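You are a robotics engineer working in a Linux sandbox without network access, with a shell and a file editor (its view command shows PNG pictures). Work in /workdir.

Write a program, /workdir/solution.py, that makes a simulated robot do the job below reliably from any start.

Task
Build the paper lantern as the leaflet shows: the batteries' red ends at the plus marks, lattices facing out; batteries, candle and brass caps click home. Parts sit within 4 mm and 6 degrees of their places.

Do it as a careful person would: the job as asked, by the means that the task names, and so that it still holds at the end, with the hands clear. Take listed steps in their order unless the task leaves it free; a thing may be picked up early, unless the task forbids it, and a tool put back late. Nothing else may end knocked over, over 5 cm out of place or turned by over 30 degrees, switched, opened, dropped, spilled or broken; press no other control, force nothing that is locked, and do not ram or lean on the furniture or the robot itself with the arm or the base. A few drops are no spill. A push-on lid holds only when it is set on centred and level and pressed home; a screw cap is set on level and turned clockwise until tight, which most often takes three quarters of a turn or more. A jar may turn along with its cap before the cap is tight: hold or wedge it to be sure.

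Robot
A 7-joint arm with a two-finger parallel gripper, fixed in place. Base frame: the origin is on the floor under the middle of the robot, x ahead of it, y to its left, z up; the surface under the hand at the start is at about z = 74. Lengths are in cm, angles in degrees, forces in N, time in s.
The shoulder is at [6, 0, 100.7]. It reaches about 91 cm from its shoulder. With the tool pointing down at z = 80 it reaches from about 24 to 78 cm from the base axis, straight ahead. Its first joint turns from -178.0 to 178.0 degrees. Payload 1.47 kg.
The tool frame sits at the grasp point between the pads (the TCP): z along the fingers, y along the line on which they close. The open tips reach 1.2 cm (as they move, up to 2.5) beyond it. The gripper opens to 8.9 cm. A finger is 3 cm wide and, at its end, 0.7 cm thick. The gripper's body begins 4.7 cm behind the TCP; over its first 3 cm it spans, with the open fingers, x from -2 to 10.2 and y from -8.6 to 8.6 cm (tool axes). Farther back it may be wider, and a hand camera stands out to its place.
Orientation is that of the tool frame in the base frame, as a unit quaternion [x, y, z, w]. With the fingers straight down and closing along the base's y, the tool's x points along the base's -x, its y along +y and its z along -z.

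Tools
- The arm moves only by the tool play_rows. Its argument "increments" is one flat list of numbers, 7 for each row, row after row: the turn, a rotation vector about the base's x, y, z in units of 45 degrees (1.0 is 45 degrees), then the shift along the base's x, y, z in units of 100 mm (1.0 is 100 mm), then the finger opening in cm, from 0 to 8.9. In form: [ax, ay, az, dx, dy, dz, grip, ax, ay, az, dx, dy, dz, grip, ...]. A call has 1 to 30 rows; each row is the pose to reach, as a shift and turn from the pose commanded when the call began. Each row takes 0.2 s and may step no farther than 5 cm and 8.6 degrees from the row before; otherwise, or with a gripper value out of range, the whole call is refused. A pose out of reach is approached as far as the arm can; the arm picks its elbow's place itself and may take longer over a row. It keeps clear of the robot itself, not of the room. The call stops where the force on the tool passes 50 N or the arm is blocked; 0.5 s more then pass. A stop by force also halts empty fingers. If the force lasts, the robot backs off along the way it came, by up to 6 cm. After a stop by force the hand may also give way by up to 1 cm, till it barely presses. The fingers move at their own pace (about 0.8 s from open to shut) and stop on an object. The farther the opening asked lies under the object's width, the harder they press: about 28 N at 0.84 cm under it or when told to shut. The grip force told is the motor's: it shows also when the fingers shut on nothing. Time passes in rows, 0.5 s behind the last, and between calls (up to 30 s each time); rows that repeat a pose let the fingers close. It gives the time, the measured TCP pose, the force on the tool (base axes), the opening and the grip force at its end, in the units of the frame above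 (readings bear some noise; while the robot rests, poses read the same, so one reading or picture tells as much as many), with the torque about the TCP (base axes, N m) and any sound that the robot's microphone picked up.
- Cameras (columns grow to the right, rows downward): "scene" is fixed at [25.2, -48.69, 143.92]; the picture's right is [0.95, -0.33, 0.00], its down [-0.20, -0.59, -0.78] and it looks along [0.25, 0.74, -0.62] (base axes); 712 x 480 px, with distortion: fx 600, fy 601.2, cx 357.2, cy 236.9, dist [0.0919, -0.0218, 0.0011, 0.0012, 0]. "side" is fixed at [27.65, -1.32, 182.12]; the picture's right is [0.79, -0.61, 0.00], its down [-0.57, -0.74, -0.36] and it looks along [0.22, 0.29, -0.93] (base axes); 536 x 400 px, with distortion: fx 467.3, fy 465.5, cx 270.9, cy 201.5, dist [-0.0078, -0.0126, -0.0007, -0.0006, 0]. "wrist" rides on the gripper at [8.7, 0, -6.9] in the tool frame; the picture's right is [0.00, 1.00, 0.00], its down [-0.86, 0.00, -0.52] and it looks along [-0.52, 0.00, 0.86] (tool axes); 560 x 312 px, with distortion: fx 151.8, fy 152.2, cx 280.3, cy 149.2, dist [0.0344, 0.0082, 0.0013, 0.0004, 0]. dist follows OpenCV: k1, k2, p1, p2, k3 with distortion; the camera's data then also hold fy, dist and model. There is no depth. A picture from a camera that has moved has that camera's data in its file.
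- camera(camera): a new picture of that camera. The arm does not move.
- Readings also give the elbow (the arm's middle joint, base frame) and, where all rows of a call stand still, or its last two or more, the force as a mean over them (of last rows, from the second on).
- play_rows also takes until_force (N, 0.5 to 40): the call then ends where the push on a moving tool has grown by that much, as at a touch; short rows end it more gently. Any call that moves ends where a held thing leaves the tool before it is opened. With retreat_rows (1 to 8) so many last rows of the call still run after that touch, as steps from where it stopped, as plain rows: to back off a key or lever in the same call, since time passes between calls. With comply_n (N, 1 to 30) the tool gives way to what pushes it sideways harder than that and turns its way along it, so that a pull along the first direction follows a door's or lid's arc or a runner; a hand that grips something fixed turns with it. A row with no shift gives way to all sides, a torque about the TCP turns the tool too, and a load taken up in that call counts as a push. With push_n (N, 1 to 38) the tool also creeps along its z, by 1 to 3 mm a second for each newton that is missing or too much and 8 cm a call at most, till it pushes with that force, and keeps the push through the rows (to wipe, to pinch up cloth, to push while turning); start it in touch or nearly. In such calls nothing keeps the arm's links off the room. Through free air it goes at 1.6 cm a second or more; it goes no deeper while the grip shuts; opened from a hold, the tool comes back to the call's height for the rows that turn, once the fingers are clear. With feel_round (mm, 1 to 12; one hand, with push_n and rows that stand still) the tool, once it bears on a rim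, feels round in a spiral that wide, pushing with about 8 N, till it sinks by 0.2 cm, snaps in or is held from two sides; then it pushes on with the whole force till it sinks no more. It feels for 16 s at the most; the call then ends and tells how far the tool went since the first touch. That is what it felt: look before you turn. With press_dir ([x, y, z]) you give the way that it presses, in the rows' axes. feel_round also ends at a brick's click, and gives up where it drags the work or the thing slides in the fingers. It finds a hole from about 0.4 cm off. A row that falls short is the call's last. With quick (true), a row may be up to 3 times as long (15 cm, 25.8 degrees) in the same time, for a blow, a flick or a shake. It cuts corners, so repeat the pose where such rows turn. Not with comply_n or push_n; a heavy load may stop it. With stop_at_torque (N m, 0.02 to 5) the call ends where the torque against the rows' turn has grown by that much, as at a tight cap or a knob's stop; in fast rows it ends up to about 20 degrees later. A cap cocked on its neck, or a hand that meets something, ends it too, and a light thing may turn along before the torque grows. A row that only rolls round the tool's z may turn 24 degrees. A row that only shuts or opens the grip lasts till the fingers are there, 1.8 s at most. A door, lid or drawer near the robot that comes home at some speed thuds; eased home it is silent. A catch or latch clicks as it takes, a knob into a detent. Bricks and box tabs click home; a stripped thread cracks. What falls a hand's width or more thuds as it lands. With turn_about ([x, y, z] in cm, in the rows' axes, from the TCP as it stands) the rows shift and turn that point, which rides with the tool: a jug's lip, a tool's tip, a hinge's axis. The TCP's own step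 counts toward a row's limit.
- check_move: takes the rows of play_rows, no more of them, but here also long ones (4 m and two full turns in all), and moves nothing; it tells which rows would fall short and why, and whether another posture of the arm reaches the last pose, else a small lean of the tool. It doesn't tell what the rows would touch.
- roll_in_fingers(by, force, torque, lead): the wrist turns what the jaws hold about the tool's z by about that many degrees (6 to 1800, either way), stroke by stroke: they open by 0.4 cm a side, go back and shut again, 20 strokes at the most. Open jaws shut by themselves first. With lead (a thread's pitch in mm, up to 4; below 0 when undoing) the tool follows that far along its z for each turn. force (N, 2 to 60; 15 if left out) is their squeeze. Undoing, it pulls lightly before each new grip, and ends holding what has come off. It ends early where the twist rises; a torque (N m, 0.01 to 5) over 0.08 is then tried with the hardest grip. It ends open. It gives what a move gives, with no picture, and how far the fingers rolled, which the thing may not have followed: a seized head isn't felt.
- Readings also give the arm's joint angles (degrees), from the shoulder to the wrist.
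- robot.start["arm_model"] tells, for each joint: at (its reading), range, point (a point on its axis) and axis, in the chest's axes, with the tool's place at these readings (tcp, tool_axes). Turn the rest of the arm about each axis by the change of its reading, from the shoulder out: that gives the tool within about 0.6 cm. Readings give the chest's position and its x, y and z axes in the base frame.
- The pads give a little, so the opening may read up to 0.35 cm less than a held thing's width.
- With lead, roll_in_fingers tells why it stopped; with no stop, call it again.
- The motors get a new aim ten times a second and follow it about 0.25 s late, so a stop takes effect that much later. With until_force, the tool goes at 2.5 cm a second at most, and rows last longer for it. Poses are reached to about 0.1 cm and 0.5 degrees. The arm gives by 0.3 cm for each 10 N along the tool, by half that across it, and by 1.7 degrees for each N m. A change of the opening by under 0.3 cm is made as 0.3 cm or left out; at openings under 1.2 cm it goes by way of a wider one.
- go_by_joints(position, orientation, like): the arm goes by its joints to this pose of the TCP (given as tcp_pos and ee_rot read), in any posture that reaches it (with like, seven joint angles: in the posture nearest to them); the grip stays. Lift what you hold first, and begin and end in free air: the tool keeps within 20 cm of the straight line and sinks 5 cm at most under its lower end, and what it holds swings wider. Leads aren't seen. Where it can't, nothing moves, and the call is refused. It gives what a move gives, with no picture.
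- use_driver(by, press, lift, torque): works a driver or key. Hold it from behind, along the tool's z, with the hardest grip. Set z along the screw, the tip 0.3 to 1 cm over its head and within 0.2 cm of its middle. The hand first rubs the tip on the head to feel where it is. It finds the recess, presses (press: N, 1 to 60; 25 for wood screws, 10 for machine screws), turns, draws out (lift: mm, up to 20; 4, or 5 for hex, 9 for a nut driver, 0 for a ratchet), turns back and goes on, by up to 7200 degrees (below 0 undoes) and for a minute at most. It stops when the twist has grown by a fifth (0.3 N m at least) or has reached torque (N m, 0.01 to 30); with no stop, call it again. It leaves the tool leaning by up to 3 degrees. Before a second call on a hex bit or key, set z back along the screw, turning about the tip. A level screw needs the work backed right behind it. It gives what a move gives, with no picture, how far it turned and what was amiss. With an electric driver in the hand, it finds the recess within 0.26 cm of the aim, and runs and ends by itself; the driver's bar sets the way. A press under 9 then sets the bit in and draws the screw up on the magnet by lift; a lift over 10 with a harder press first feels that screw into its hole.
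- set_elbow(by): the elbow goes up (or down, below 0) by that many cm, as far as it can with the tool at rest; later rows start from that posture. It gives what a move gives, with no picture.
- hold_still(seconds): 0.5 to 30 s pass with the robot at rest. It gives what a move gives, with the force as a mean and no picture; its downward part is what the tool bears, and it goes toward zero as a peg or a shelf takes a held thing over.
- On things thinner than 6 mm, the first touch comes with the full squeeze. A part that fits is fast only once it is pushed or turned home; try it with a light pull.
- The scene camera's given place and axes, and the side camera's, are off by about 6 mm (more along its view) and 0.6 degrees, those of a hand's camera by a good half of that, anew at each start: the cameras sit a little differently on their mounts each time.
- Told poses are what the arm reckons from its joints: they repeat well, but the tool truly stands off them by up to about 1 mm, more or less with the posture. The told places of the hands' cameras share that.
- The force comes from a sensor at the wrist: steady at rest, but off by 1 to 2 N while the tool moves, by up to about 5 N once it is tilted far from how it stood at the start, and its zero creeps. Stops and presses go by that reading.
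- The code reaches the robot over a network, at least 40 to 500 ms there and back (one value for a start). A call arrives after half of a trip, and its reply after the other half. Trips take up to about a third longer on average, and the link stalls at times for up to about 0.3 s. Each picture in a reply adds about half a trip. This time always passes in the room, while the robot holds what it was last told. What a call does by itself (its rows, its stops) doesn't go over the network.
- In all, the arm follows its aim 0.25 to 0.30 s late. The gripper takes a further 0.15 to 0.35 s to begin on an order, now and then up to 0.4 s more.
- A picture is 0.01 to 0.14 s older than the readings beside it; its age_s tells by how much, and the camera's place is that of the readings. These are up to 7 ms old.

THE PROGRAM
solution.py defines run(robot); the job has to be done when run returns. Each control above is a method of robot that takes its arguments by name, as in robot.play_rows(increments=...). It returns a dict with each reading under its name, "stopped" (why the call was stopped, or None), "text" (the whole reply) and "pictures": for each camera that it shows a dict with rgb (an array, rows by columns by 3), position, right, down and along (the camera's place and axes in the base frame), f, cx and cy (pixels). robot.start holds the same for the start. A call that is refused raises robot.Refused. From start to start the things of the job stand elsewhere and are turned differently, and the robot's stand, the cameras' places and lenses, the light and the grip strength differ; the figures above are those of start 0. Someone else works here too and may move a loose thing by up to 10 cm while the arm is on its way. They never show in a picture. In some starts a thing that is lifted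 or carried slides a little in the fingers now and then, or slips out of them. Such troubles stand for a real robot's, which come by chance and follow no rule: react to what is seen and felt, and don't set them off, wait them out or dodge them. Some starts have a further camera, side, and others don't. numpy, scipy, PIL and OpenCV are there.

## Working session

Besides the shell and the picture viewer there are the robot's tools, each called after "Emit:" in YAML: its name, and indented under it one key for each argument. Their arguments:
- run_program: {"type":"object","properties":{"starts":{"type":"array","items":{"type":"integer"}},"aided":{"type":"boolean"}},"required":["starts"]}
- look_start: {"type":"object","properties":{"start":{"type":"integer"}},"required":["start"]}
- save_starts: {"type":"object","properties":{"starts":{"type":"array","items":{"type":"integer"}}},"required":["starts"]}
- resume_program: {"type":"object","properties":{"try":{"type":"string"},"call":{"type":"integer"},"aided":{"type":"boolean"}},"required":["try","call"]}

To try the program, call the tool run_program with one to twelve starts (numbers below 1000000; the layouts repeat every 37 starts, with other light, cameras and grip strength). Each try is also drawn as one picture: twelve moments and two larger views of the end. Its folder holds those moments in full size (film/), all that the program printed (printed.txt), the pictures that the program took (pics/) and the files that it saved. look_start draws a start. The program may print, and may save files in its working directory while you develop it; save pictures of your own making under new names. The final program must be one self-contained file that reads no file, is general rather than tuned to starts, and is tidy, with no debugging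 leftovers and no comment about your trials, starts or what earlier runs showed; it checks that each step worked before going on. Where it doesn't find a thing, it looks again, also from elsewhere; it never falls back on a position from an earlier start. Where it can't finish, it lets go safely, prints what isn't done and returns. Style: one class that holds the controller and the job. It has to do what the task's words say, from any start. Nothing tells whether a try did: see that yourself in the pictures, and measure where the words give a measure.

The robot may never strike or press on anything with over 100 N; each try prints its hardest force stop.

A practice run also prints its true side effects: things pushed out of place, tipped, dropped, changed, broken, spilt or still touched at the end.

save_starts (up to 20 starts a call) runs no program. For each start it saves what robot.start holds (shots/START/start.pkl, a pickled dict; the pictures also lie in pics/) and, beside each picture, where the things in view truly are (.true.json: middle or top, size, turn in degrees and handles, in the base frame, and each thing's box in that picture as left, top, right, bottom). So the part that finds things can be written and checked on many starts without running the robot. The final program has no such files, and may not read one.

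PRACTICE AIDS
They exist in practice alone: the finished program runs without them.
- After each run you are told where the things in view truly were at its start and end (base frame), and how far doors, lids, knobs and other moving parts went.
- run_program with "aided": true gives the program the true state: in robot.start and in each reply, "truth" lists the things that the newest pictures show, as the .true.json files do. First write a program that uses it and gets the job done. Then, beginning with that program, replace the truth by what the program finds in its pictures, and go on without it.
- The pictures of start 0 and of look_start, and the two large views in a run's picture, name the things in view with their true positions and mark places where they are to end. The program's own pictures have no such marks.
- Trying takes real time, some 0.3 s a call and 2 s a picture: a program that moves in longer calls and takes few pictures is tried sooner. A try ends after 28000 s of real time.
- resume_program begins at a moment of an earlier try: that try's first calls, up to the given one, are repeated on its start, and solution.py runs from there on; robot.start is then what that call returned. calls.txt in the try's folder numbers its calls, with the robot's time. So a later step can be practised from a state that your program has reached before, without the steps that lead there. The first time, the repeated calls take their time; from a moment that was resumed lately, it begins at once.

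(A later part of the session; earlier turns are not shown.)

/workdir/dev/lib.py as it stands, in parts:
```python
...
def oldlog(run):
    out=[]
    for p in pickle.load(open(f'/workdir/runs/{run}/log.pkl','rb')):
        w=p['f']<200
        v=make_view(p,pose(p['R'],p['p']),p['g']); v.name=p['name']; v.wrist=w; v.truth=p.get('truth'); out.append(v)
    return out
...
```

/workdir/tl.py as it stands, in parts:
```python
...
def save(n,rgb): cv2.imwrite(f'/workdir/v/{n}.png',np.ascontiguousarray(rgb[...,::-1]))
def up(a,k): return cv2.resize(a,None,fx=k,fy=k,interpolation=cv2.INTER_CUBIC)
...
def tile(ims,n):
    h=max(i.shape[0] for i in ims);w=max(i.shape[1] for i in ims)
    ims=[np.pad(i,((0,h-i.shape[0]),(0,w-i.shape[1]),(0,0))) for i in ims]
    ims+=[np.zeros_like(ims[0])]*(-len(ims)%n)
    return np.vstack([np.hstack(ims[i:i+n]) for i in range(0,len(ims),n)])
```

```bash
cd /workdir && cat src/e_plan.py; cat dev/lib.py dev/base.py
```

```text
# ---------------------------------------------------------------- reach and room

SHOULDER = np.array([6, 0, 100.7])
UPPER_ARM, FOREARM, WRIST_OFFSET, HAND_LENGTH = 29.8, 35.1, 7.6, 24.7


def dot(a, b):
    return (a * b).sum(-1)


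def tilt_of(T):
    """How far the fingers are from pointing straight down."""
    return np.degrees(np.arccos(np.clip(-T[..., 2, 2], -1, 1)))


def strain(T):
    """How awkward tool poses are for the arm with its elbow up; infinite where it can't take them."""
    along = T[..., :3, 2]
    out = T[..., :3, 3] - HAND_LENGTH * along - SHOULDER
    wrist = out - WRIST_OFFSET * unit(out - dot(out, along)[..., None] * along)
    span, level = np.linalg.norm(wrist, axis=-1), np.hypot(wrist[..., 0], wrist[..., 1])
    bend = np.arccos(np.clip((FOREARM ** 2 + span ** 2 - UPPER_ARM ** 2) / (2 * FOREARM * span), -1, 1))
    dip = (np.arctan2(-wrist[..., 2], level) + bend + np.radians(12.75))[..., None]
    radial = unit(wrist * (1, 1, 0))
    forearm = np.cos(dip) * radial - np.sin(dip) * Z
    tangent = np.cross(Z, radial)
    hinge = np.where(np.abs(dot(along, tangent))[..., None] < 0.2, tangent, unit(np.cross(forearm, along)))
    twist = np.degrees(np.arccos(np.clip(dot(hinge, tangent), -1, 1)))
    flex = np.degrees(np.arccos(np.clip(dot(forearm, along), -1, 1)))
    roll = np.degrees(np.arccos(np.clip(-dot(hinge, T[..., :3, 1]), -1, 1)))
    cost = roll / 250 + ramp(roll, 120, 160) + ramp(span, 60, 64) + 0.5 * ramp(flex, 30, 12) + ramp(twist, 60, 110)
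    possible = (span < 64) & (level > 14) & (flex < 160) & (twist < 110) & (roll < 160)
    return np.where(possible, cost, np.inf)


def to_polar(T):
    """Azimuth, radius and height about the arm's axis, the fingers' swing (two numbers) and their twist."""
    offset = T[:3, 3] - SHOULDER
    local = turn(Z, -bearing(offset)) @ T
    swing = unit(np.cross(-Z, local[:3, 2])) * tilt_of(T)
    upright = nudge(np.r_[0, 0, 0, -swing]) @ local
    return np.r_[bearing(offset), np.hypot(*offset[:2]), T[2, 3], swing[:2], bearing(upright[:3, 0])]


def from_polar(p):
    return shift(*SHOULDER[:2]) @ turn(Z, p[0]) @ nudge(np.r_[p[1], 0, p[2], p[3], p[4], 0]) @ hand_pose((0, 0, 0), p[5])


def polar_leg(a, b, step=4.0, turn_step=7.5):
    """The poses after a, up to b, on the way round the arm's axis."""
    d = b - a
    length = np.linalg.norm([np.radians(d[0]) * max(a[1], b[1]), d[1], d[2]])
    angle = np.hypot(abs(d[0] + d[5]) + abs(d[0]) * tilt_of(from_polar(b)) / 60, np.hypot(d[3], d[4]))
    count = int(max(length / step, angle / turn_step)) + 1
    return [from_polar(a + d * k / count) for k in range(1, count + 1)]


def straight_leg(A, B, step, turn_step=7.5):
    length, angle = apart(A, B)
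    count = int(max(length / step, angle / turn_step)) + 1
    return [blend(A, B, k / count) for k in range(1, count + 1)]


def raised(p, height):
    """A polar pose taken up to a height and drawn in as far as the arm's reach asks."""
    q = np.r_[p[:2], max(p[2], height), p[3:]]
    for inward in np.arange(0, 30, 1.5):
        trial = q - (0, inward, 0, 0, 0, 0)
        if np.isfinite(strain(from_polar(trial * (1, 1, 1, 1, 1, 0)))):
            return trial
    return q


def room_of(things):
    """The things as obstacles: points on all their edges, and their larger solids."""
    points, bodies = [np.zeros((1, 3))], []
    for item in things:
        back = inverse(item.pose)
        for body in getattr(item.model, "room", item.model.solids):
            points.append(apply(item.pose, body.skin))
            if body.radius > 1.4:
                bodies.append(SimpleNamespace(planes=body.planes @ back, radius=body.radius,
                                              middle=apply(item.pose, body.middle)))
    return SimpleNamespace(points=np.vstack(points), bodies=bodies)


def hand_load(opening, model=None, grip=None):
    """What moves with the tool, as solids, their place on the tool and the extra berth that they need."""
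    solids = hand_solids(opening)
    load = [(solids[:4], np.eye(4), 0.0), (solids[4:] + HAND_CAMERA, np.eye(4), 0.4)]
    return load + ([(model.solids, grip, 0.0)] if model is not None else [])


def gap(T, load, room, enough=2.0):
    """About how far the load at a tool pose stays from the table and the obstacles."""
    least = enough
    for solids, place, berth in load:
        frame = T @ place
        skin = apply(frame, np.vstack([body.skin for body in solids]))
        low, high = skin.min(0) - least - berth, skin.max(0) + least + berth
        least = min(least, skin[:, 2].min() - TABLE - berth)
        points = apply(inverse(frame), room.points[((room.points > low) & (room.points < high)).all(1)])
        for body in solids if len(points) else ():
            near = points[dot(points - body.middle, points - body.middle) < (body.radius + least + berth) ** 2]
            if len(near):
                least = min(least, -depth_in(body, near).max() - berth)
        for body in room.bodies:
            if (body.middle > low - body.radius).all() and (body.middle < high + body.radius).all():
                least = min(least, -depth_in(body, skin).max() - berth)
        if least < 0:
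            break
    return least


def route(start, goal, load, room):
    """Rows between two polar poses, over whatever stands between them; None if there is no way."""
    ends = [min(1.0, gap(from_polar(p), load, room) - 0.1) for p in (start, goal)]
    for height in np.r_[0, np.arange(min(start[2], goal[2]) + 3, 122, 3)]:
        vias = [start, raised(start, height), raised(goal, height), goal]
        legs = [(a, b, need) for a, b, need in zip(vias, vias[1:], (ends[0], 1.2, ends[1])) if np.abs(a - b).max() > 1e-3]
        if all(gap(T, load, room) >= need for a, b, need in legs for T in polar_leg(a, b, 2.0)):
            return [T for a, b, _ in legs for T in polar_leg(a, b) + [from_polar(b)]] or [from_polar(goal)]
    return None


# ---------------------------------------------------------------- grasps

LEAST_GAP = 0.1
RELEASE = 0.7
HOVER = 3.0
PAD_PLACES = np.array([(aside, short) for aside in (0, -0.6, 0.6, -1.1, 1.1, -1.9, 1.9, -3, 3)
                       for short in (0, 0.15, 0.35, 0.6)])


def hand_axes(item, manner):
    """The turns of the tool, in a thing's frame, in which it may be taken in this manner."""
    up = item.pose[2, :3]
    standing = manner.axes is None and abs(up[2]) > 0.85
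    if manner.axes is None:
        first = 0 if standing else bearing(np.cross(up, Z))
        axes = [turn(Z, first + angle)[:3, 0] for angle in range(0, 360, 15)]
    else:
        axes = [side * axis for axis in manner.axes for side in (1, -1)]
    for axis in axes:
        lengthwise = abs(axis[2]) > 0.9
        start = unit(up * (1, 1, 0)) if lengthwise else unit(Z - axis[2] * axis)
        for pitch in np.arange(0, 360, 7.5 if abs(up @ axis) < 0.72 else 360):
            along = -turn(axis, pitch)[:3, :3] @ start
            if up @ along < (-0.8 if standing else -0.42) and abs(up @ axis) < 0.72:
                yield np.c_[np.cross(axis, along), axis, along]


def pick_options(item):
    """The grasps that the arm can reach: tool poses in the thing's frame, their manners and their costs."""
    floor = max(TABLE, apply(item.pose, item.model.corners)[:, 2].min() - 0.4)
    grasps, manners, costs = [], [], []
    for manner in WAYS[item.model.name]:
        tip = tip_reach(manner.width)
        fingers = np.vstack([body.corners for body in hand_solids(manner.width)[:2]])
        on_pad = np.c_[PAD_PLACES[:, 0], np.zeros(len(PAD_PLACES)), tip - manner.depth + PAD_PLACES[:, 1]]
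        for R in hand_axes(item, manner):
            contacts = ((manner.contacts - manner.anchor) @ R)[None] + on_pad[:, None]
            held = ((np.abs(contacts[..., 0]) < 1.36) & (contacts[..., 2] < tip - 0.17) & (contacts[..., 2] > tip - 3)).sum(1)
            places = manner.anchor - on_pad @ R.T
            lowest = apply(item.pose, places)[:, 2] + (fingers @ (item.pose[2, :3] @ R)).min()
            for k in np.flatnonzero((held >= manner.least) & (lowest > floor + LEAST_GAP)):
                grasps.append(pose(R, places[k]))
                manners.append(manner)
                costs.append(manner.cost + 0.45 * abs(PAD_PLACES[k, 0]) + 1.5 * PAD_PLACES[k, 1] + manner.least / held[k])
    grasps = np.array(grasps).reshape(-1, 4, 4)
    tools = item.pose @ grasps
    costs = costs + tilt_of(tools) / 30 + np.maximum(strain(tools), strain(moved(tools, lift_of(item) * Z)))
    keep = np.flatnonzero(np.isfinite(costs))
    return grasps[keep], [manners[k] for k in keep], costs[keep]


def lift_of(item):
    return LIFT.get(item.model.name, 2.2)


def standoff(item, tool):
    """The pose from which the open fingers go straight to a grasp."""
    top = apply(inverse(tool) @ item.pose, item.model.corners)[:, 2].min()
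    return tool @ shift(z=-np.clip(3.7 - top, 3, 7))


def least_gap(poses, room):
    least = 0.6
    for T, opening in poses:
        if least >= LEAST_GAP:
            least = min(least, gap(T, hand_load(opening), room, least))
    return least


def pick_gap(item, tool, width, room):
    """The room that the hand has for a pick, and how far it should open."""
    closed = least_gap([(tool, width), (moved(tool, lift_of(item) * Z), width)], room)
    if closed < LEAST_GAP:
        return closed, width
    before = standoff(item, tool)
    for opening in (width + 1.8, width + 1.2, width + 0.7):
        least = min(closed, least_gap([(blend(tool, before, share), opening) for share in (0, 0.4, 1)], room))
        if least >= min(closed, 0.3) - 0.03:
            break
    return least, opening


def place_gap(tool, width, rise, room):
    return least_gap([(tool, width)] + [(moved(tool, share * rise * Z), width + RELEASE) for share in (0, 0.5, 1)], room)


def cheapest(item, grasps, manners, totals, placing, room):
    """Goes through a table of costs (grasp by goal) and yields the plans that have room, the best first.

    placing(g, k) gives the rest of a plan, or None.
    """
    picks, waiting = {}, []
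    order = np.argsort(totals, axis=None)[:np.isfinite(totals).sum()]
    for g, k in zip(*np.unravel_index(order[:20000], totals.shape)):
        while waiting and waiting[0].cost <= totals[g, k] + 0.15:
            yield waiting.pop(0)
        if g not in picks:
            picks[g] = pick_gap(item, item.pose @ grasps[g], manners[g].width, room)
        plan = placing(g, k) if picks[g][0] >= LEAST_GAP else None
        if plan is not None:
            plan.grasp, plan.manner, plan.opening = grasps[g], manners[g], picks[g][1]
            plan.cost = totals[g, k] + 3 * sum(max(0.0, 0.25 - left) for left in (picks[g][0], plan.gap))
            waiting = sorted(waiting + [plan], key=lambda other: other.cost)
    yield from waiting


def seat_plans(item, seats, plinth, room):
    """Plans that take a thing straight to one of the seats."""
    grasps, manners, costs = pick_options(item)
    exact = [k for k in np.argsort(costs) if not manners[k].cost][:2000]
    grasps, manners, costs = grasps[exact], [manners[k] for k in exact], costs[exact]
    goals = [(seat, seat.pose @ turn(Z, k * 360 / item.model.twins)) for seat in seats for k in range(item.model.twins)]
    places = np.array([plinth.pose @ T for _, T in goals])[None] @ grasps[:, None]
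    rise, gaps = seats[0].entry + HOVER, {}
    totals, upright = np.full(places.shape[:2], np.inf), tilt_of(places) < 55
    totals[upright] = tilt_of(places[upright]) / 15 + np.maximum(strain(places[upright]), strain(moved(places[upright], rise * Z)))

    def placing(g, k):
        key = tuple(np.round(places[g, k, :3].ravel(), 2))
        if key not in gaps:
            gaps[key] = place_gap(places[g, k], manners[g].width, rise, room) if len(gaps) < 1500 else 0
        if gaps[key] >= LEAST_GAP:
            return SimpleNamespace(place=places[g, k], rise=rise, gap=gaps[key], seat=goals[k][0], goal=goals[k][1])

    return cheapest(item, grasps, manners, totals + costs[:, None], placing, room)


def free_spots(item, things, table):
    """Level places on the table or a mat with room round them for the thing, the handiest first."""
    others = [other for other in things if other is not item]
    points = np.vstack([apply(other.pose, body.skin) for other in others
                        for body in getattr(other.model, "room", other.model.solids)])
    tree, tall = cKDTree(points[:, :2]), cKDTree(points[points[:, 2] > 80, :2])
    grid = spots(np.arange(0, 75, 2), np.arange(-60, 75, 2), [0])
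    grid[:, 2] = ground_height(grid, [other for other in others if is_mat(other)])
    radius = np.linalg.norm(grid[:, :2] - SHOULDER[:2], axis=1)
    clear = np.minimum(tree.query(grid[:, :2])[0], [cv2.pointPolygonTest(table, tuple(p), True) - 1 for p in grid[:, :2]])
    clear = clear - item.model.radius
    for other in others:
        for body in getattr(other.model, "room", other.model.solids[:0 if is_mat(other) else None]):
            clear[depth_in(body, apply(inverse(other.pose), grid + 0.5 * Z)) > 0] = -1
    cost = (np.abs(radius - 48) / 15 - np.minimum(clear, 4) / 2 - np.minimum(tall.query(grid[:, :2])[0], 16) / 8
            + np.linalg.norm(grid - middle_of(item), axis=1) / 80)
    chosen = []
    for k in np.argsort(cost):
        if clear[k] > 0.8 and 30 < radius[k] < 66 and all(np.linalg.norm(grid[k] - spot) > 5 for spot in chosen):
            chosen.append(grid[k])
    return np.array(chosen[:10]).reshape(-1, 3)


def spot_plans(item, on_side, places, room):
    """Plans that set a thing down at one of the places: on its end or flat, or else lying on its side."""
    grasps, manners, costs = pick_options(item)
    model = item.model
    if on_side:
        ups = unit(-grasps[:, :3, 2] * (1, 1, 0))
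    else:
        ups = np.tile(Z * (np.sign(item.pose[2, 2]) if model is RAIL else 1), (len(grasps), 1))
    tilts = np.degrees(np.arccos(np.clip(-dot(ups, grasps[:, :3, 2]), -1, 1)))
    leans = np.minimum(np.array([0, 0.5, 1]) * RIGHTS_ITSELF.get(model.name, 0), tilts[:, None])
    totals = np.where(tilts[:, None] - leans < 68, costs[:, None] + (tilts[:, None] - leans) / 25 + leans / 30, np.inf)
    stands = np.array([flat(*place, heading) for place in places for heading in range(0, 360, 30)]).reshape(-1, 4, 4)
    order, turn_of = np.arange(len(stands)) // 12 * 0.15, itertools.count()

    def placing(g, k):
        u = grasps[g, :3, :3].T @ ups[g]
        hinge = unit(np.cross(u, -Z) + 1e-6 * Y)
        tool = hand_pose((0, 0, 0), 0) @ turn(hinge, tilts[g] - leans[g, k])
        part = tool @ inverse(grasps[g])
        tool = moved(tool, -np.r_[apply(part, model.middle)[:2], apply(part, model.corners)[:, 2].min()])
        if gap(moved(tool, TABLE * Z), hand_load(manners[g].width + RELEASE), room_of([])) < LEAST_GAP:
            return None
        cost = np.maximum(strain(stands @ tool), strain(moved(stands @ tool, HOVER * Z))) + order
        cost += 0.8 * np.sin(1.7 * next(turn_of) * (1 + np.arange(len(stands)) % 12)) * on_side
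        for s in np.argsort(cost)[:min(20, np.isfinite(cost).sum())]:
            left = place_gap(stands[s] @ tool, manners[g].width, HOVER, room)
            if left >= LEAST_GAP:
                lie = tool @ turn(hinge, leans[g, k]) @ inverse(grasps[g])
                lie = moved(lie, -np.r_[apply(lie, model.middle)[:2], apply(lie, model.corners)[:, 2].min()])
                return SimpleNamespace(place=stands[s] @ tool, rise=HOVER, gap=left, seat=None, goal=stands[s] @ lie)

    return cheapest(item, grasps, manners, totals, placing, room)
import sys,glob,pickle; sys.path.insert(0,'/workdir')
for _f in sorted(glob.glob('/workdir/src/[a-y]_*.py')): exec(compile(open(_f).read(),_f,'exec'))
from tl import save,up,tile,load,truth
np.set_printoptions(precision=2,suppress=True,linewidth=170)
def oldlog(run):
    out=[]
    for p in pickle.load(open(f'/workdir/runs/{run}/log.pkl','rb')):
        w=p['f']<200
        v=make_view(p,pose(p['R'],p['p']),p['g']); v.name=p['name']; v.wrist=w; v.truth=p.get('truth'); out.append(v)
    return out
def draw(view,items,k=4,others=(),pad=14,box=None,gam=.8):
    pts=[]
    for m,T in items:
        sh=visible_edges(view,m,T,others); pts.append(project(view,apply(T,m.points[sh])))
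    P=np.vstack(pts)
    if box is None:
        Q=P if len(P) else project(view,apply(items[0][1],items[0][0].corners))
        lo=np.clip(Q.min(0)-pad,0,view.size-20).astype(int);hi=np.clip(Q.max(0)+pad,lo+20,view.size).astype(int)
    else: lo,hi=np.array(box[:2]),np.array(box[2:])
    if k>20: k=k/max(hi-lo)
    im=up((255*(view.rgb[lo[1]:hi[1],lo[0]:hi[0]]/255)**gam).astype(np.uint8),k)
    for u in P: cv2.circle(im,tuple(np.round(((u-lo+.5)*k-.5)*16).astype(int)),13,(0,255,255),-1,cv2.LINE_AA,4)
    return im
def plane(v,T,r1,r2,k,grid=1.):
    "picture of the xy plane of T"
    a,b=np.meshgrid(np.arange(r1[0],r1[1],1/k),np.arange(r2[1],r2[0],-1/k))
    m=project(v,apply(T,np.dstack([a,b,0*a]))).astype(np.float32)
    im=cv2.remap(v.rgb,m,None,cv2.INTER_CUBIC).clip(0,255);im=(255*(im/255)**.7).astype(np.uint8)
    for x in np.arange(np.ceil(r1[0]/grid),r1[1]/grid)*grid:
        for y in np.arange(np.ceil(r2[0]/grid),r2[1]/grid)*grid: cv2.circle(im,(int(round((x-r1[0])*k)),int(round((r2[1]-y)*k))),2 if x%1==0 and y%1==0 else 1,(0,255,255) if x and y else (255,0,255),-1)
    return im
def vec(T): return np.r_[T[:3,3],np.degrees(Rotation.from_matrix(T[:3,:3]).as_rotvec())]
def rayd(v,uv):
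    K=np.array([[v.focal[0],0,v.centre[0]],[0,v.focal[1],v.centre[1]],[0,0,1]])
    n=cv2.undistortPointsIter(np.array(uv,float).reshape(-1,1,2),K,v.dist,None,None,(3,50,1e-9))[:,0]
    return unit(np.c_[n,np.ones(len(n))]@camera_of(v)[:3,:3].T)
def onz(v,uv,z):
    d=rayd(v,uv);c=camera_of(v)[:3,3];return c+d*((z-c[2])/d[:,2:])
import numpy as np, pickle, time, os
from scipy.spatial.transform import Rotation as Rot
def rz(a): return Rot.from_euler('z',a,degrees=True).as_matrix()
def rot(axis,a):
    axis=np.asarray(axis,float); return Rot.from_rotvec(axis/np.linalg.norm(axis)*np.radians(a)).as_matrix()
def tool(head,pitch=0,roll=0):
    "tool x points along heading; pitch>0 swings tool z toward the heading"
    R=rz(head)@np.diag([1.,-1,-1])
    return R@rot([0,1,0],pitch)@rot([1,0,0],roll)
CAM=np.array([8.7,0,-6.9])
class Arm:
    def __init__(s,robot):
        s.r=robot; s.log=[]; s.take(robot.start); s.sync(); s.g=min(8.9,s.last['grip_width'])
    def take(s,d):
        s.last=d; s.p=np.array(d['tcp_pos']); s.R=Rot.from_quat(d['ee_rot']).as_matrix(); return d
    def sync(s): s.cp=s.p.copy(); s.cR=s.R.copy()
    def rows(s,poses,**kw):
        inc=[]
        for p,R,g in poses:
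            inc+=list(Rot.from_matrix(R@s.cR.T).as_rotvec()/np.radians(45))+list((p-s.cp)/10)+[g]
        d=s.take(s.r.play_rows(increments=[float(x) for x in inc],**kw))
        s.cp,s.cR,s.g=poses[-1]
        e=np.linalg.norm(s.p-s.cp)
        if e>.5 and not kw: print('SHORT',round(e,2),s.cp,d['text'])
        if d['stopped'] or kw or e>.5: s.sync()
        if d['stopped']: print('STOP',d['stopped'])
        return d
    def line(s,p,R=None,g=None,step=4.,turn=8.,hold=1,**kw):
        p=np.array(p,float); R=s.cR if R is None else R; g=s.g if g is None else g
        rv=Rot.from_matrix(R@s.cR.T).as_rotvec()
        n=max(1,int(np.ceil(max(np.linalg.norm(p-s.cp)/step,np.degrees(np.linalg.norm(rv))/turn))))
        P=[(s.cp+(p-s.cp)*k/n,Rot.from_rotvec(rv*k/n).as_matrix()@s.cR,g) for k in range(1,n+1)]
        P+=[P[-1]]*hold
        for i in range(0,len(P),18):
            d=s.rows(P[i:i+18],**kw)
            if d['stopped']: break
        return d
    def head(s,p,R):
        az=np.degrees(np.arctan2(p[1],p[0]-6)); y=R[:,1]; h=np.degrees(np.arctan2(y[1],y[0]))+90
        return az,(h-az+180)%360-180
    def go(s,p,R,g=None):
        p=np.array(p,float)
        a0,h0=s.head(s.cp,s.cR); a1,h1=s.head(p,R)
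        j7=s.last['joint angles'][6]
        if abs(h0)>120 and h0*j7>0: h0-=360*np.sign(h0)
        t=a1+h1-a0-h0
        if abs(t)>140:
            p0,R0=s.cp.copy(),s.cR.copy()
            for k in (1,2): s.line(p0+(p-p0)*k/3,rz(t*k/3)@R0,g,hold=0)
        d=s.line(p,R,g)
        e=np.linalg.norm(s.p-p); a=np.degrees(Rot.from_matrix(R@s.R.T).magnitude())
        if e>.3 or a>1: print('off',e,a,d['text']); s.sync()
        return d
    def shot(s,name,cam='wrist'):
        d=s.r.camera(camera=cam); pic=dict(d['pictures'][cam]); pic.update(p=s.p,R=s.R,g=s.last['grip_width'],name=name,q=s.last['joint angles'],truth=d.get('truth'))
        s.log.append(pic); return pic
    def look(s,name,target,head,dist,pitch=0,g=None):
        R=tool(head,pitch); along=R@np.array([-.52,0,.856])
        s.go(np.array(target)-along*dist-R@CAM,R,g); return s.shot(name)
    def dump(s): pickle.dump(s.log,open('log.pkl','wb'))
```

```bash
cd /workdir && cat dev/t9.py dev/t11.py dev/e5.py dev/e6.py; cat tl.py; ls runs; cat shots/0/pics/000_wrist.true.json | head -c 1500
```

```text
exec(open('/workdir/dev/lib.py').read())
import time
cal=pickle.load(open('dev/cal7.pkl','rb'))
ims=[]
for s in map(int,sys.argv[1:]):
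    vs=oldlog(f'007_start{s}'); tr=vs[0].truth; t0=time.time()
    sw=vs[:3]; C=(45,15); table=table_outline(sw,C,75); things=[]
    def rep(r): 
        m=middle_of(r); k={'rail':'rail','roof':'roof','battery':'batt','plinth':'plinth'}.get(r.model.name); e=''
        if k:
            t=min([t for t in tr if k in t['name']],key=lambda t:np.linalg.norm(m-t['centre'])); d=np.linalg.norm((m-t['centre'])[:2])
            tilt=angle_between(r.pose[:3,2],Z); yaw=bearing(r.pose[:3,2 if k=='batt' else 0])
            if k=='batt': tilt=abs(90-tilt)
            per={'rail':180,'roof':90}.get(k,360); dy=(yaw-t['yaw']+per/2)%per-per/2
            if d>.6 or abs(tilt-t['tilt'])>12 or abs(dy)>6: e=f' BAD d{d:.1f} tilt{tilt:.0f}/{t["tilt"]} yaw{dy:.0f}'
        return f'{r.model.name[:4]} {r.score:.2f}/{r.colour:.2f}'.replace('0.','.')+e
    out=[]
    for m in (POST_MAT,PANEL_MAT,LEAFLET,PLINTH):
        f=search(m,sw,things,table,C,65,1)
        if not f: out.append('MISSING '+m.name)
        for r in f:
            things.append(r); out.append(rep(r)); things+=[thing(a,r.pose@b) for a,b in RACKED.get(m.name,[])]
    t1=time.time()
    for v in vs: v.fix=cal[s]
    use=sw+vs[3:5]+vs[8:]; table=table_outline(use,C,85)
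    for m,n in ((ROOF,1),(RAIL,4),(CANDLE,1),(BATTERY,2),(CAP,4)):
        f=search(m,use,things,table,(40,10),75,n); things+=f; out+=[rep(r) for r in f]
        if len(f)<n: out.append('MISSING '+m.name)
    print(s,round(t1-t0,1),round(time.time()-t1,1),'; '.join(out))
    for i in (1,3,9): ims.append(draw(vs[i],[(t.model,t.pose) for t in things],1.2,box=(40,0,520,220)))
save('t1',tile(ims,3))
exec(open('/workdir/dev/lib.py').read())
import time
for T,q in ((hand_pose((15.51,45.12,107.28),180),'102'),(hand_pose((50,0,98),40),'40'),(hand_pose((50,0,80),0,20),'0')):
    print(strain(T),to_polar(T),np.abs(from_polar(to_polar(T))-T).max())
def world(s):
    tr=truth(s); tp=lambda k:[t for t in tr if k in t['name']]; things=[]
    t=tp('plinth')[0]; pl=thing(PLINTH,flat(*t['centre'][:2],76.8,t['yaw'])); things.append(pl)
    for k,m,off,n in (('post',POST_MAT,(-.25,-6.2),4),('panel',PANEL_MAT,(0,-4),4)):
        if len(tp(k))<n: return None,None
        c=np.mean([t['centre'] for t in tp(k)],0); mat=thing(m,flat(c[0],c[1],74.8,tp(k)[0]['yaw'])@shift(*off)); things.append(mat)
        things+=[thing(a,mat.pose@b,mat) for a,b in RACKED[m.name]]
    for t in tp('rail'): things.append(thing(RAIL,flat(*t['centre'],t['yaw'])@turn(X,180 if t['tilt']>90 else 0)))
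    for t in tp('batt'):
        tilt=np.degrees(np.arcsin(np.clip((t['foot_top_z'][1]-t['foot_top_z'][0]-1.4)/4.8,0,1))); F=flat(*t['centre'],t['yaw'])
        h=ground_height(apply(F,[[2.4,0,0],[-2.4,0,0]]),things); things.append(thing(BATTERY,F@turn(Y,90-tilt*np.sign(h[0]-h[1]))))
    for t in tp('roof'): things.append(thing(ROOF,flat(*t['centre'][:2],t['centre'][2]-2.3,t['yaw'])))
    return pl,things
for s in range(36):
    pl,things=world(s)
    if pl is None: continue
    out=[]; t0=time.time()
    for name,seats in leaflet_steps():
        for _ in seats:
            free=[x for x in seats if x.part is None]; m=seats[0].model
            c=[t for t in things if t.model is m and t.carrier is not pl and (m is not RAIL or t.pose[2,2]*free[0].pose[2,2]>0)]
            if not c: continue
            it=max(c,key=lambda t:np.linalg.norm(t.pose[:2,3]-SHOULDER[:2]))
            p=next(seat_plans(it,free,pl,room_of([t for t in things if t is not it])),None)
            r=np.linalg.norm(it.pose[:2,3]-SHOULDER[:2])
            if p is None or p.cost>6:
                room=room_of([t for t in things if t is not it]); table=cv2.convexHull(np.vstack([apply(t.pose@np.diag([1.6,1.15,1,1]),t.model.corners) for t in things if is_mat(t)])[:,:2].astype(np.float32))
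                q=next(spot_plans(it,m is BATTERY,free_spots(it,things,table),room),None)
                if q is None: out.append(f'NONE {name} r{r:.0f}')
                else:
                    out.append(f'stage {name[:4]} w{q.manner.width} o{q.opening:.1f} c{q.cost:.1f} t{tilt_of(it.pose@q.grasp):.0f}/{tilt_of(q.place):.0f}'); it.pose=q.goal
                    if next(seat_plans(it,free,pl,room),None) is None: out.append('THEN NONE')
                seat=free[0]
            else:
                seat=p.seat
                if p.cost>4.2: out.append(f'{name[:5]} c{p.cost:.1f} t{tilt_of(it.pose@p.grasp):.0f}/{tilt_of(p.place):.0f}')
            seat.part=it; it.pose=pl.pose@seat.pose; it.carrier=pl
    print(s,f'r{np.linalg.norm(pl.pose[:2,3]-SHOULDER[:2]):.0f} {time.time()-t0:.1f}s',*out,sep='; ')
def run(robot):
    a=Arm(robot); np.set_printoptions(precision=2,suppress=True); rng=np.random.default_rng(1)
    a.line([a.p[0],a.p[1],110],g=2,hold=0)
    def err(p,R): return np.r_[a.p-p,np.degrees(Rot.from_matrix(a.R@R.T).as_rotvec())]
    for P,R in (([48,12,100],tool(60)),([60,-5,98],tool(-80,10))):
        P=np.array(P,float); a.go(P,R); print('arrive',err(P,R),a.last['ee_rot'],a.last['tcp_pos'])
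        for mode in ('plain','hook','dither'):
            for trial in range(2):
                p=P+rng.uniform(-.15,.15,3); r=Rot.from_rotvec(np.radians(rng.uniform(-.4,.4,3))).as_matrix()@R; out=[]
                for it in range(3):
                    e=err(p,r); cp=a.cp-e[:3]; cR=Rot.from_rotvec(-np.radians(e[3:])).as_matrix()@a.cR
                    if mode!='plain' and it==0: cp,cR=p,r
                    off=lambda k:(cp+k*np.array([.3,.3,.6]),rot([1,1,1],1.5*k)@cR,2)
                    a.rows({'plain':[off(0)],'hook':[off(1),off(1),off(.5),off(0)],'dither':[off(1),off(-.7),off(.5),off(-.35),off(.25),off(-.15),off(0)]}[mode])
                    e=err(p,r); out.append(f'{np.linalg.norm(e[:2]):.2f}/{e[2]:.2f}/{np.linalg.norm(e[3:]):.2f}')
                a.line(a.cp-[0,0,1],hold=0); e1=err(p-[0,0,1],r); a.line(a.cp-[0,0,4],hold=0,step=1); e2=err(p-[0,0,5],r)
                print(mode,*out,e1,e2); a.line(P,R,hold=0)
def run(robot):
    a=Arm(robot); np.set_printoptions(precision=2,suppress=True,linewidth=200); f=open('out.txt','w')
    a.line([a.p[0],a.p[1],110],g=2,hold=0)
    def err(p,R): return np.r_[a.p-p,np.degrees(Rot.from_matrix(a.R@R.T).as_rotvec())]
    P=np.array([50,0,98.]); R=tool(40); a.go(P,R)
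    def rec(tag): print(tag,err(P,R),a.last['joint angles'],file=f)
    rec('start')
    for ax,steps in ((0,[.03]*8+[-.03]*8),(1,[.03]*8+[-.03]*8),(5,[.15]*6+[-.15]*6),(3,[.15]*6+[-.15]*6)):
        t=0
        for s in steps:
            v=np.zeros(6); v[ax]=s; t+=s
            a.rows([(a.cp+v[:3],Rot.from_rotvec(np.radians(v[3:])).as_matrix()@a.cR,2)]); rec(f'{ax} {t:.2f}')
    for k in range(4):
        a.rows([(P+[0,0,2],R,2),(P,R,2)]); rec('updown')
    for k in range(3):
        a.rows([(P+[2,2,0],R,2),(P,R,2)]); rec('side')
    a.rows([(P,R,2)]*10); rec('hold')
    for k in range(1,9):
        a.rows([(P-[0,0,k*.5],R,2)]); rec(f'down {k*.5}')
    f.close()
import cv2,numpy as np,pickle,json,sys
def load(s): return pickle.load(open(f'/workdir/shots/{s}/start.pkl','rb'))
def save(n,rgb): cv2.imwrite(f'/workdir/v/{n}.png',np.ascontiguousarray(rgb[...,::-1]))
def up(a,k): return cv2.resize(a,None,fx=k,fy=k,interpolation=cv2.INTER_CUBIC)
def truth(s):
    import glob
    out={}
    for f in glob.glob(f'/workdir/shots/{s}/pics/*.true.json'):
        for t in json.load(open(f))['things']:
            out[(t['name'],tuple(t['centre']))]=t
    return list(out.values())
def project(p,P):
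    P=np.asarray(P,float)-p['position']
    x=P@p['right'];y=P@p['down'];z=P@p['along']
    x=x/z;y=y/z;k1,k2,p1,p2,k3=p['dist'];r2=x*x+y*y
    g=1+k1*r2+k2*r2*r2+k3*r2**3
    xd=x*g+2*p1*x*y+p2*(r2+2*x*x);yd=y*g+p1*(r2+2*y*y)+2*p2*x*y
    return np.stack([xd*p['f']+p['cx'],yd*p['fy']+p['cy']],-1)
def ortho(p,c,yaw,w,h,z,k):
    u,v=np.meshgrid((np.arange(int(w*k))-w*k/2)/k,(np.arange(int(h*k))-h*k/2)/k)
    a=np.radians(yaw);ex=np.array([np.cos(a),np.sin(a)]);ey=np.array([-ex[1],ex[0]])
    xy=np.array(c[:2])+u[...,None]*ex-v[...,None]*ey
    m=project(p,np.dstack([xy,np.full(u.shape,z)])).astype(np.float32)
    return cv2.remap(p['rgb'],m[...,0],m[...,1],cv2.INTER_CUBIC)
def ray(p,uv):
    K=np.array([[p['f'],0,p['cx']],[0,p['fy'],p['cy']],[0,0,1]])
    n=cv2.undistortPointsIter(np.array(uv,float).reshape(-1,1,2),K,np.array(p['dist']),None,None,(3,50,1e-9))[:,0]
    d=n[:,:1]*p['right']+n[:,1:]*p['down']+p['along']; return d/np.linalg.norm(d,axis=1,keepdims=True)
def tri(obs):
    A=np.zeros((3,3));b=np.zeros(3)
    for p,uv in obs:
        d=ray(p,uv)[0];M=np.eye(3)-np.outer(d,d);A+=M;b+=M@p['position']
    return np.linalg.solve(A,b)
def onz(p,uv,z):
    d=ray(p,uv);return p['position']+d*((z-p['position'][2])/d[:,2:])
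def tile(ims,n):
    h=max(i.shape[0] for i in ims);w=max(i.shape[1] for i in ims)
    ims=[np.pad(i,((0,h-i.shape[0]),(0,w-i.shape[1]),(0,0))) for i in ims]
    ims+=[np.zeros_like(ims[0])]*(-len(ims)%n)
    return np.vstack([np.hstack(ims[i:i+n]) for i in range(0,len(ims),n)])
003_start4
004_start0
005_start0
006_start0
007_start11
007_start15
007_start17
007_start19
007_start22
007_start26
007_start29
007_start3
007_start31
007_start33
007_start7
007_start8
008_start3
009_start3
{"time_s": 0.0, "things": [{"name": "lantern plinth", "centre": [39.7, 28.8, 76.0], "size": [16.0, 16.0, 3.9], "yaw": 32.0, "tilt": 0, "foot_top_z": [74.0, 77.9], "box": [195, 143, 266, 199]}, {"name": "grooved post", "centre": [63.9, 20.4, 83.0], "size": [2.0, 2.0, 16.3], "yaw": -49.0, "tilt": 0, "foot_top_z": [74.9, 91.2], "box": [206, 222, 224, 259]}, {"name": "grooved post", "centre": [68.2, 15.5, 83.0], "size": [2.0, 2.0, 16.3], "yaw": -49.0, "tilt": 0, "foot_top_z": [74.9, 91.2]}, {"name": "grooved post", "centre": [72.5, 10.6, 83.0], "size": [2.0, 2.0, 16.3], "yaw": -49.0, "tilt": 0, "foot_top_z": [74.9, 91.2]}, {"name": "grooved post", "centre": [76.7, 5.7, 83.0], "size": [2.0, 2.0, 16.3], "yaw": -49.0, "tilt": 0, "foot_top_z": [74.9, 91.2]}, {"name": "cream lattice panel", "centre": [18.7, 55.3, 80.7], "size": [10.9, 0.6, 11.8], "yaw": -45.0, "tilt": 0, "foot_top_z": [74.8, 86.6], "box": [304, 95, 358, 145]}, {"name": "red lattice panel", "centre": [28.8, 45.0, 80.7], "size": [10.9, 0.6, 11.8], "yaw": -45.0, "tilt": 0, "foot_top_z": [74.8, 86.6], "box": [265, 133, 299, 181]}, {"name": "cream lattice panel", "centre": [23.7, 60.2, 80.7], "size": [10.9, 0.6, 11.8], "yaw": -45.0, "tilt": 0, "foot_top_z": [74.8, 86.6], "box": [320, 115, 376, 164]}, {"name": "red lattice panel", "centre":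 [33.8, 50.0, 80.7], "size": [10.9, 0.6, 11.8], "yaw": -45.0, "tilt": 0, "foot_top_z": [74.8, 86.6], "box": [284, 149, 319, 194]}, {"name": "top rail", "centre": [44.3, 2.5, 74.6], "size"
```

View /workdir/start0/pics/000_scene.png

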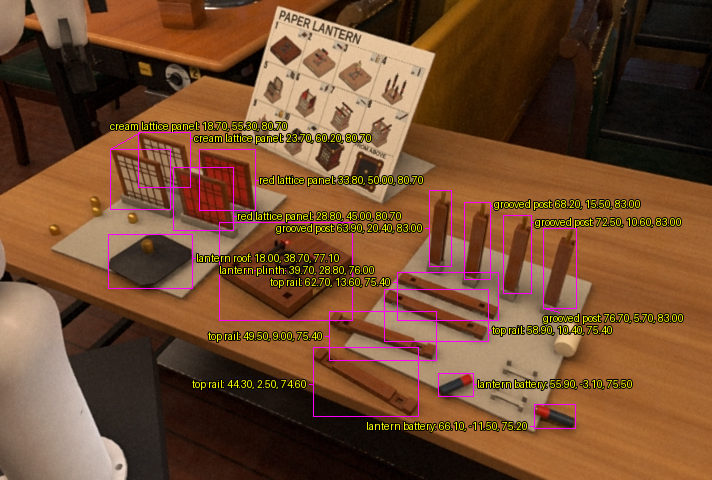

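```bash
cd /workdir && cat > dev/t13.py <<'EOF'
exec(open('/workdir/dev/lib.py').read())
ims=[]
for r in ('004_start0','005_start0','006_start0'):
    vs=oldlog(r); print(r,[(v.name,round(v.opening,1)) for v in vs if v.wrist])
    ims+=[v.rgb.astype(np.uint8) for v in vs if v.wrist and v.opening<2.1]
print(len(ims))
save('t1',tile(ims[:30:3][:9],3))
EOF
python dev/t13.py; cat dev/e4.py; cat runs/006_start0/calls.txt | head -20
```

```text
004_start0 [('plinth', 8.9), ('plinth', 8.9), ('plinth', 8.9), ('plinth top', 8.9), ('plinth top', 8.9), ('rail', 8.9), ('rail', 8.9), ('post', 8.9), ('post', 8.9), ('post', 8.9), ('post', 8.9), ('candle', 8.9), ('panel', 8.9), ('panel', 8.9), ('panel', 8.9), ('roof', 8.9), ('cap', 8.9)]
005_start0 [('leaf', 8.9), ('leaf', 8.9), ('leaf', 8.9), ('leaf', 8.9), ('leaf', 8.9), ('leaf', 8.9), ('leaf', 8.9), ('leaf', 8.9), ('leaf', 8.9), ('gripw', 8.9), ('gripw', 6.0), ('gripw', 3.2), ('gripw', 1.4), ('gripw', 0.0)]
006_start0 [('plinth', 8.9), ('capw', 0.6), ('roofw', 1.8), ('panelw', 0.5), ('postw', 2.0), ('battw', 1.4)]
7
def run(robot):
    a=Arm(robot); T={}
    def learn(d):
        for t in d.get('truth') or []: T[t['name'],tuple(t['centre'])]=t
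    learn(robot.start)
    def pol(az,r,z): return [6+r*np.cos(np.radians(az)),r*np.sin(np.radians(az)),z]
    a.line([a.p[0],a.p[1],110],g=8.9,hold=0)
    for az in (60,15,-30):
        a.go(pol(az,44,114),tool(az,20)); learn(a.shot('sweep'))
    c=lambda k:np.mean([t['centre'] for t in T.values() if k in t['name']],0)
    def frame(k):
        y=[t['yaw'] for t in T.values() if k in t['name']][0]; return c(k)*[1,1,0],rz(y),y
    o,R,y=frame('post')
    for u,v,h,p in ((10,-14,90,15),(-6,-16,45,10)):
        t=o+R@[u,v,0]; a.go(t+[0,0,99],tool(y+h,p)); a.shot('right')
    pl=c('plinth');pl[2]=76.8; az=np.degrees(np.arctan2(pl[1],pl[0]-6))
    a.go(pl+[0,0,20],tool(az-70))
    for h,d,p in ((-70,19,0),(10,20,20),(90,19,0)): a.look('plinth',pl,az+h,d,p)
    if int(abs(pl[0])*10)%4==0:
        p0=a.cp.copy();R0=a.cR.copy()
        for off in ([0,0,0],[.05,0,0],[.1,0,0],[.1,.05,0],[.1,.1,0],[0,0,0],[0,0,-1],[0,0,-2],[0,0,0]):
            d=a.line(p0+off,R0); print(off,np.round(a.p-a.cp,2),np.round(np.degrees(Rot.from_matrix(a.R@R0.T).as_rotvec()),2),d['time'])
        for k in (.2,.4,0):
            d=a.line(p0,rot([1,1,0],k)@R0); print(k,np.round(a.p-a.cp,2),np.round(np.degrees(Rot.from_matrix(a.R@a.cR.T).as_rotvec()),2),d['time'])
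    a.line(pl+[0,0,20],hold=0)
    o,R,y=frame('panel')
    for u,v,h,p in ((6,-12,150,10),(-9,-13,90,15),(-6,0,0,10)):
        t=o+R@[u,v,0]; a.go(t+[0,0,96],tool(y+h,p)); a.shot('left')
    for p in a.log: p['truth']=list(T.values())
    a.dump()
1 0.1 s check_move
2 1.7 s play_rows
3 3.7 s play_rows
4 5.7 s play_rows
5 7.9 s play_rows
6 9.9 s play_rows
7 10.1 s camera
8 11.5 s play_rows
9 13.1 s play_rows
10 16.5 s play_rows
11 18.3 s play_rows
12 19.8 s play_rows
13 21.0 s play_rows
14 22.4 s play_rows
15 24.2 s play_rows
16 24.3 s camera
17 28.1 s play_rows
18 30.4 s play_rows
19 32.4 s play_rows
20 32.4 s camera
```

View /workdir/v/t1.png

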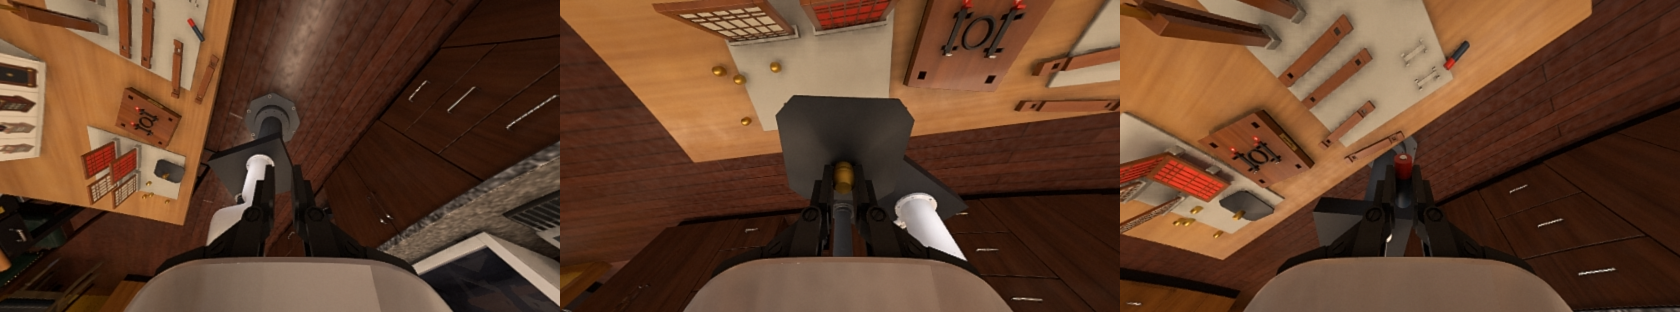

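```bash
cd /workdir && cat > dev/t13.py <<'EOF'
exec(open('/workdir/dev/lib.py').read())
vs=oldlog('006_start0')
ims=[up((255*(v.rgb[:260,130:430]/255)**.7).astype(np.uint8),2.4) for v in vs if v.name in('panelw','postw')]
save('t1',tile(ims,2))
EOF
python dev/t13.py; cat dev/e3.py; cat runs/006_start0/printed.txt | head -60
```

```text
def run(robot):
    a=Arm(robot)
    print(robot.check_move(increments=[0,0,0,0,0,1,8, 0,0,0,9,0,1,8])['text'])
    a.line([25,35,108],g=8.9)
    a.go([39.7,28.8,104],tool(32))
    pl=np.array([39.74,28.8,77.3])
    a.look('plinth',pl,32,13,-30,g=8.9)
    a.line(a.p+[0,0,12]);a.go([39.7,28.8,100],tool(32))
    def show(name,p,h,w,ht,views):
        p=np.array(p);R=tool(h)
        a.go([p[0],p[1],ht],R,g=w+1.6); a.line(p+[0,0,4]); a.line(p,step=1.5)
        d=a.line(p,g=max(0,w-1),hold=3); print(name,d['grip_width'],d['finger_force'],d['ft_force'])
        a.line(p+[0,0,3],step=1); d=a.line([p[0],p[1],ht]); print(d['grip_width'],d['ft_force']); a.shot(name+'w')
        a.go([45,10,112],tool(60)); a.go([38,-15,116],tool(70))
        for off,hh,pitch in views:
            R2=tool(hh,pitch); a.line(np.array([31,-31.5,129.5])-R2[:,2]*off,R2); a.shot(name,'scene')
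        a.line([38,-15,116],tool(70)); a.go([45,10,112],tool(60))
        a.go([p[0],p[1],ht],R); a.line(p+[0,0,3]); d=a.line(p+[0,0,.05],step=.5,until_force=5); print(d['text'])
        a.line(a.cp,g=w+1.6,hold=3); a.line([p[0],p[1],ht])
    V=[(2,70,-38),(2,70,-85)]
    show('cap',[15.77,51.82,75.1+2.5],135,1.6,100,V)
    show('roof',[18.03,38.59,77.3+2.5],37,1.6,100,[(2,70,-38),(2,70,-85)])
    show('panel',[28.89,44.96,84.3+2.5],135,.6,106,[(9,70,-38),(10,70,-80)])
    show('post',[63.97,20.37,86+2.5],41,2,108,[(12,70,-38),(13,70,-85)])
    show('batt',[55.95,-3.15,74.95+2.5],8,1.4,100,[(2,70,-38)])
    a.dump()
would fall short: row 2 (row 2: the arm is stretched; short by 63.4 cm and 0.0 degrees; no clear posture reaches the last pose from here)
SHORT 0.83 [15.77 51.82 81.6 ] time: 18.3
tcp_pos: [15.97, 52.1, 82.35]
ee_rot: [0.384, 0.923, 0.015, 0.001]
ft_force: [0.5, -2.8, 11.5]
ft_torque: [0.61, -0.54, -0.12]
grip_width: 3.28
finger_force: 2.3
joint angles: [69.6, 21.5, 10.3, 114.9, -6.2, 42.5, -51.1]
elbow: [10.5, 14.89, 126.07]
joints allow a turn about the tool's z of: [250.0, -160.0]
chest position: [-0.02, -0.02, 100.71]
chest axes: [[1.0, 0.0, 0.0001], [0.0, 1.0, 0.0003], [-0.0001, -0.0003, 1.0]]
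SHORT 4.25 [15.77 51.82 77.6 ] time: 19.8
tcp_pos: [15.84, 52.8, 81.74]
ee_rot: [0.39, 0.917, 0.081, 0.014]
ft_force: [-6.6, -6.9, 7.1]
ft_torque: [0.62, -0.61, 0.01]
grip_width: 4.28
finger_force: 0.0
joint angles: [72.2, 19.9, 8.1, 120.8, -12.3, 31.3, -44.2]
elbow: [9.8, 14.4, 126.5]
joints allow a turn about the tool's z of: [240.0, -160.0]
chest position: [-0.03, -0.02, 100.71]
chest axes: [[1.0, 0.0, 0.0002], [0.0, 1.0, 0.0003], [-0.0002, -0.0003, 1.0]]
stops so far: 1, the hardest at 57 N
stopped in row 5: the force on the tool passed its limit at 57 N (the readings are from after the stop); the commanded pose is now the measured one
STOP stopped in row 5: the force on the tool passed its limit at 57 N (the readings are from after the stop); the commanded pose is now the measured one
SHORT 5.09 [15.77 51.82 77.6 ] time: 21.0
tcp_pos: [16.85, 54.07, 82.04]
ee_rot: [0.39, 0.913, 0.122, 0.016]
ft_force: [-1.6, -5.1, 5.4]
mean force: [0.99, -4.25, 54.44]
ft_torque: [0.25, -0.19, -0.18]
grip_width: 0.59
finger_force: 0.1
joint angles: [72.9, 20.0, 6.5, 121.7, -16.0, 25.9, -41.4]
elbow: [9.82, 14.5, 126.39]
joints allow a turn about the tool's z of: [240.0, -160.0]
chest position: [0.0, -0.01, 100.71]
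chest axes: [[1.0, 0.0, 0.0], [0.0, 1.0, 0.0001], [0.0, -0.0001, 1.0]]
stops so far: 2, the hardest at 59 N
stopped in row 4: the force on the tool passed its limit at 59 N (the readings are from after the stop); the commanded pose is now the measured one
STOP stopped in row 4: the force on the tool passed its limit at 59 N (the readings are from after the stop); the commanded pose is now the measured one
cap 0.59 0.1 [-1.6, -5.1, 5.4]
0.64 [-0.2, 0.5, -0.3]
off 0.11789826122551901 1.086002362567774 time: 28.1
tcp_pos: [44.91, 9.93, 111.97]
ee_rot: [0.866, 0.499, -0.005, -0.008]
ft_force: [0.3, -0.1, 0.3]
ft_torque: [0.02, 0.04, -0.01]
grip_width: 0.64
finger_force: 0.0
joint angles: [39.1, -14.5, -21.2, 105.7, -4.4, 88.6, -41.2]
elbow: [5.2, -3.11, 130.31]
joints allow a turn about the tool's z of: [220.0, -140.0]
chest position: [-0.01, 0.0, 100.71]
chest axes: [[1.0, 0.0, 0.0], [0.0, 1.0, 0.0], [0.0, 0.0, 1.0]]
stops so far: 2, the hardest at 59 N
STOP stopped in row 5: the force on the tool changed by as much as was asked; the commanded pose now lies on the row's line, as far along as the tool got
```

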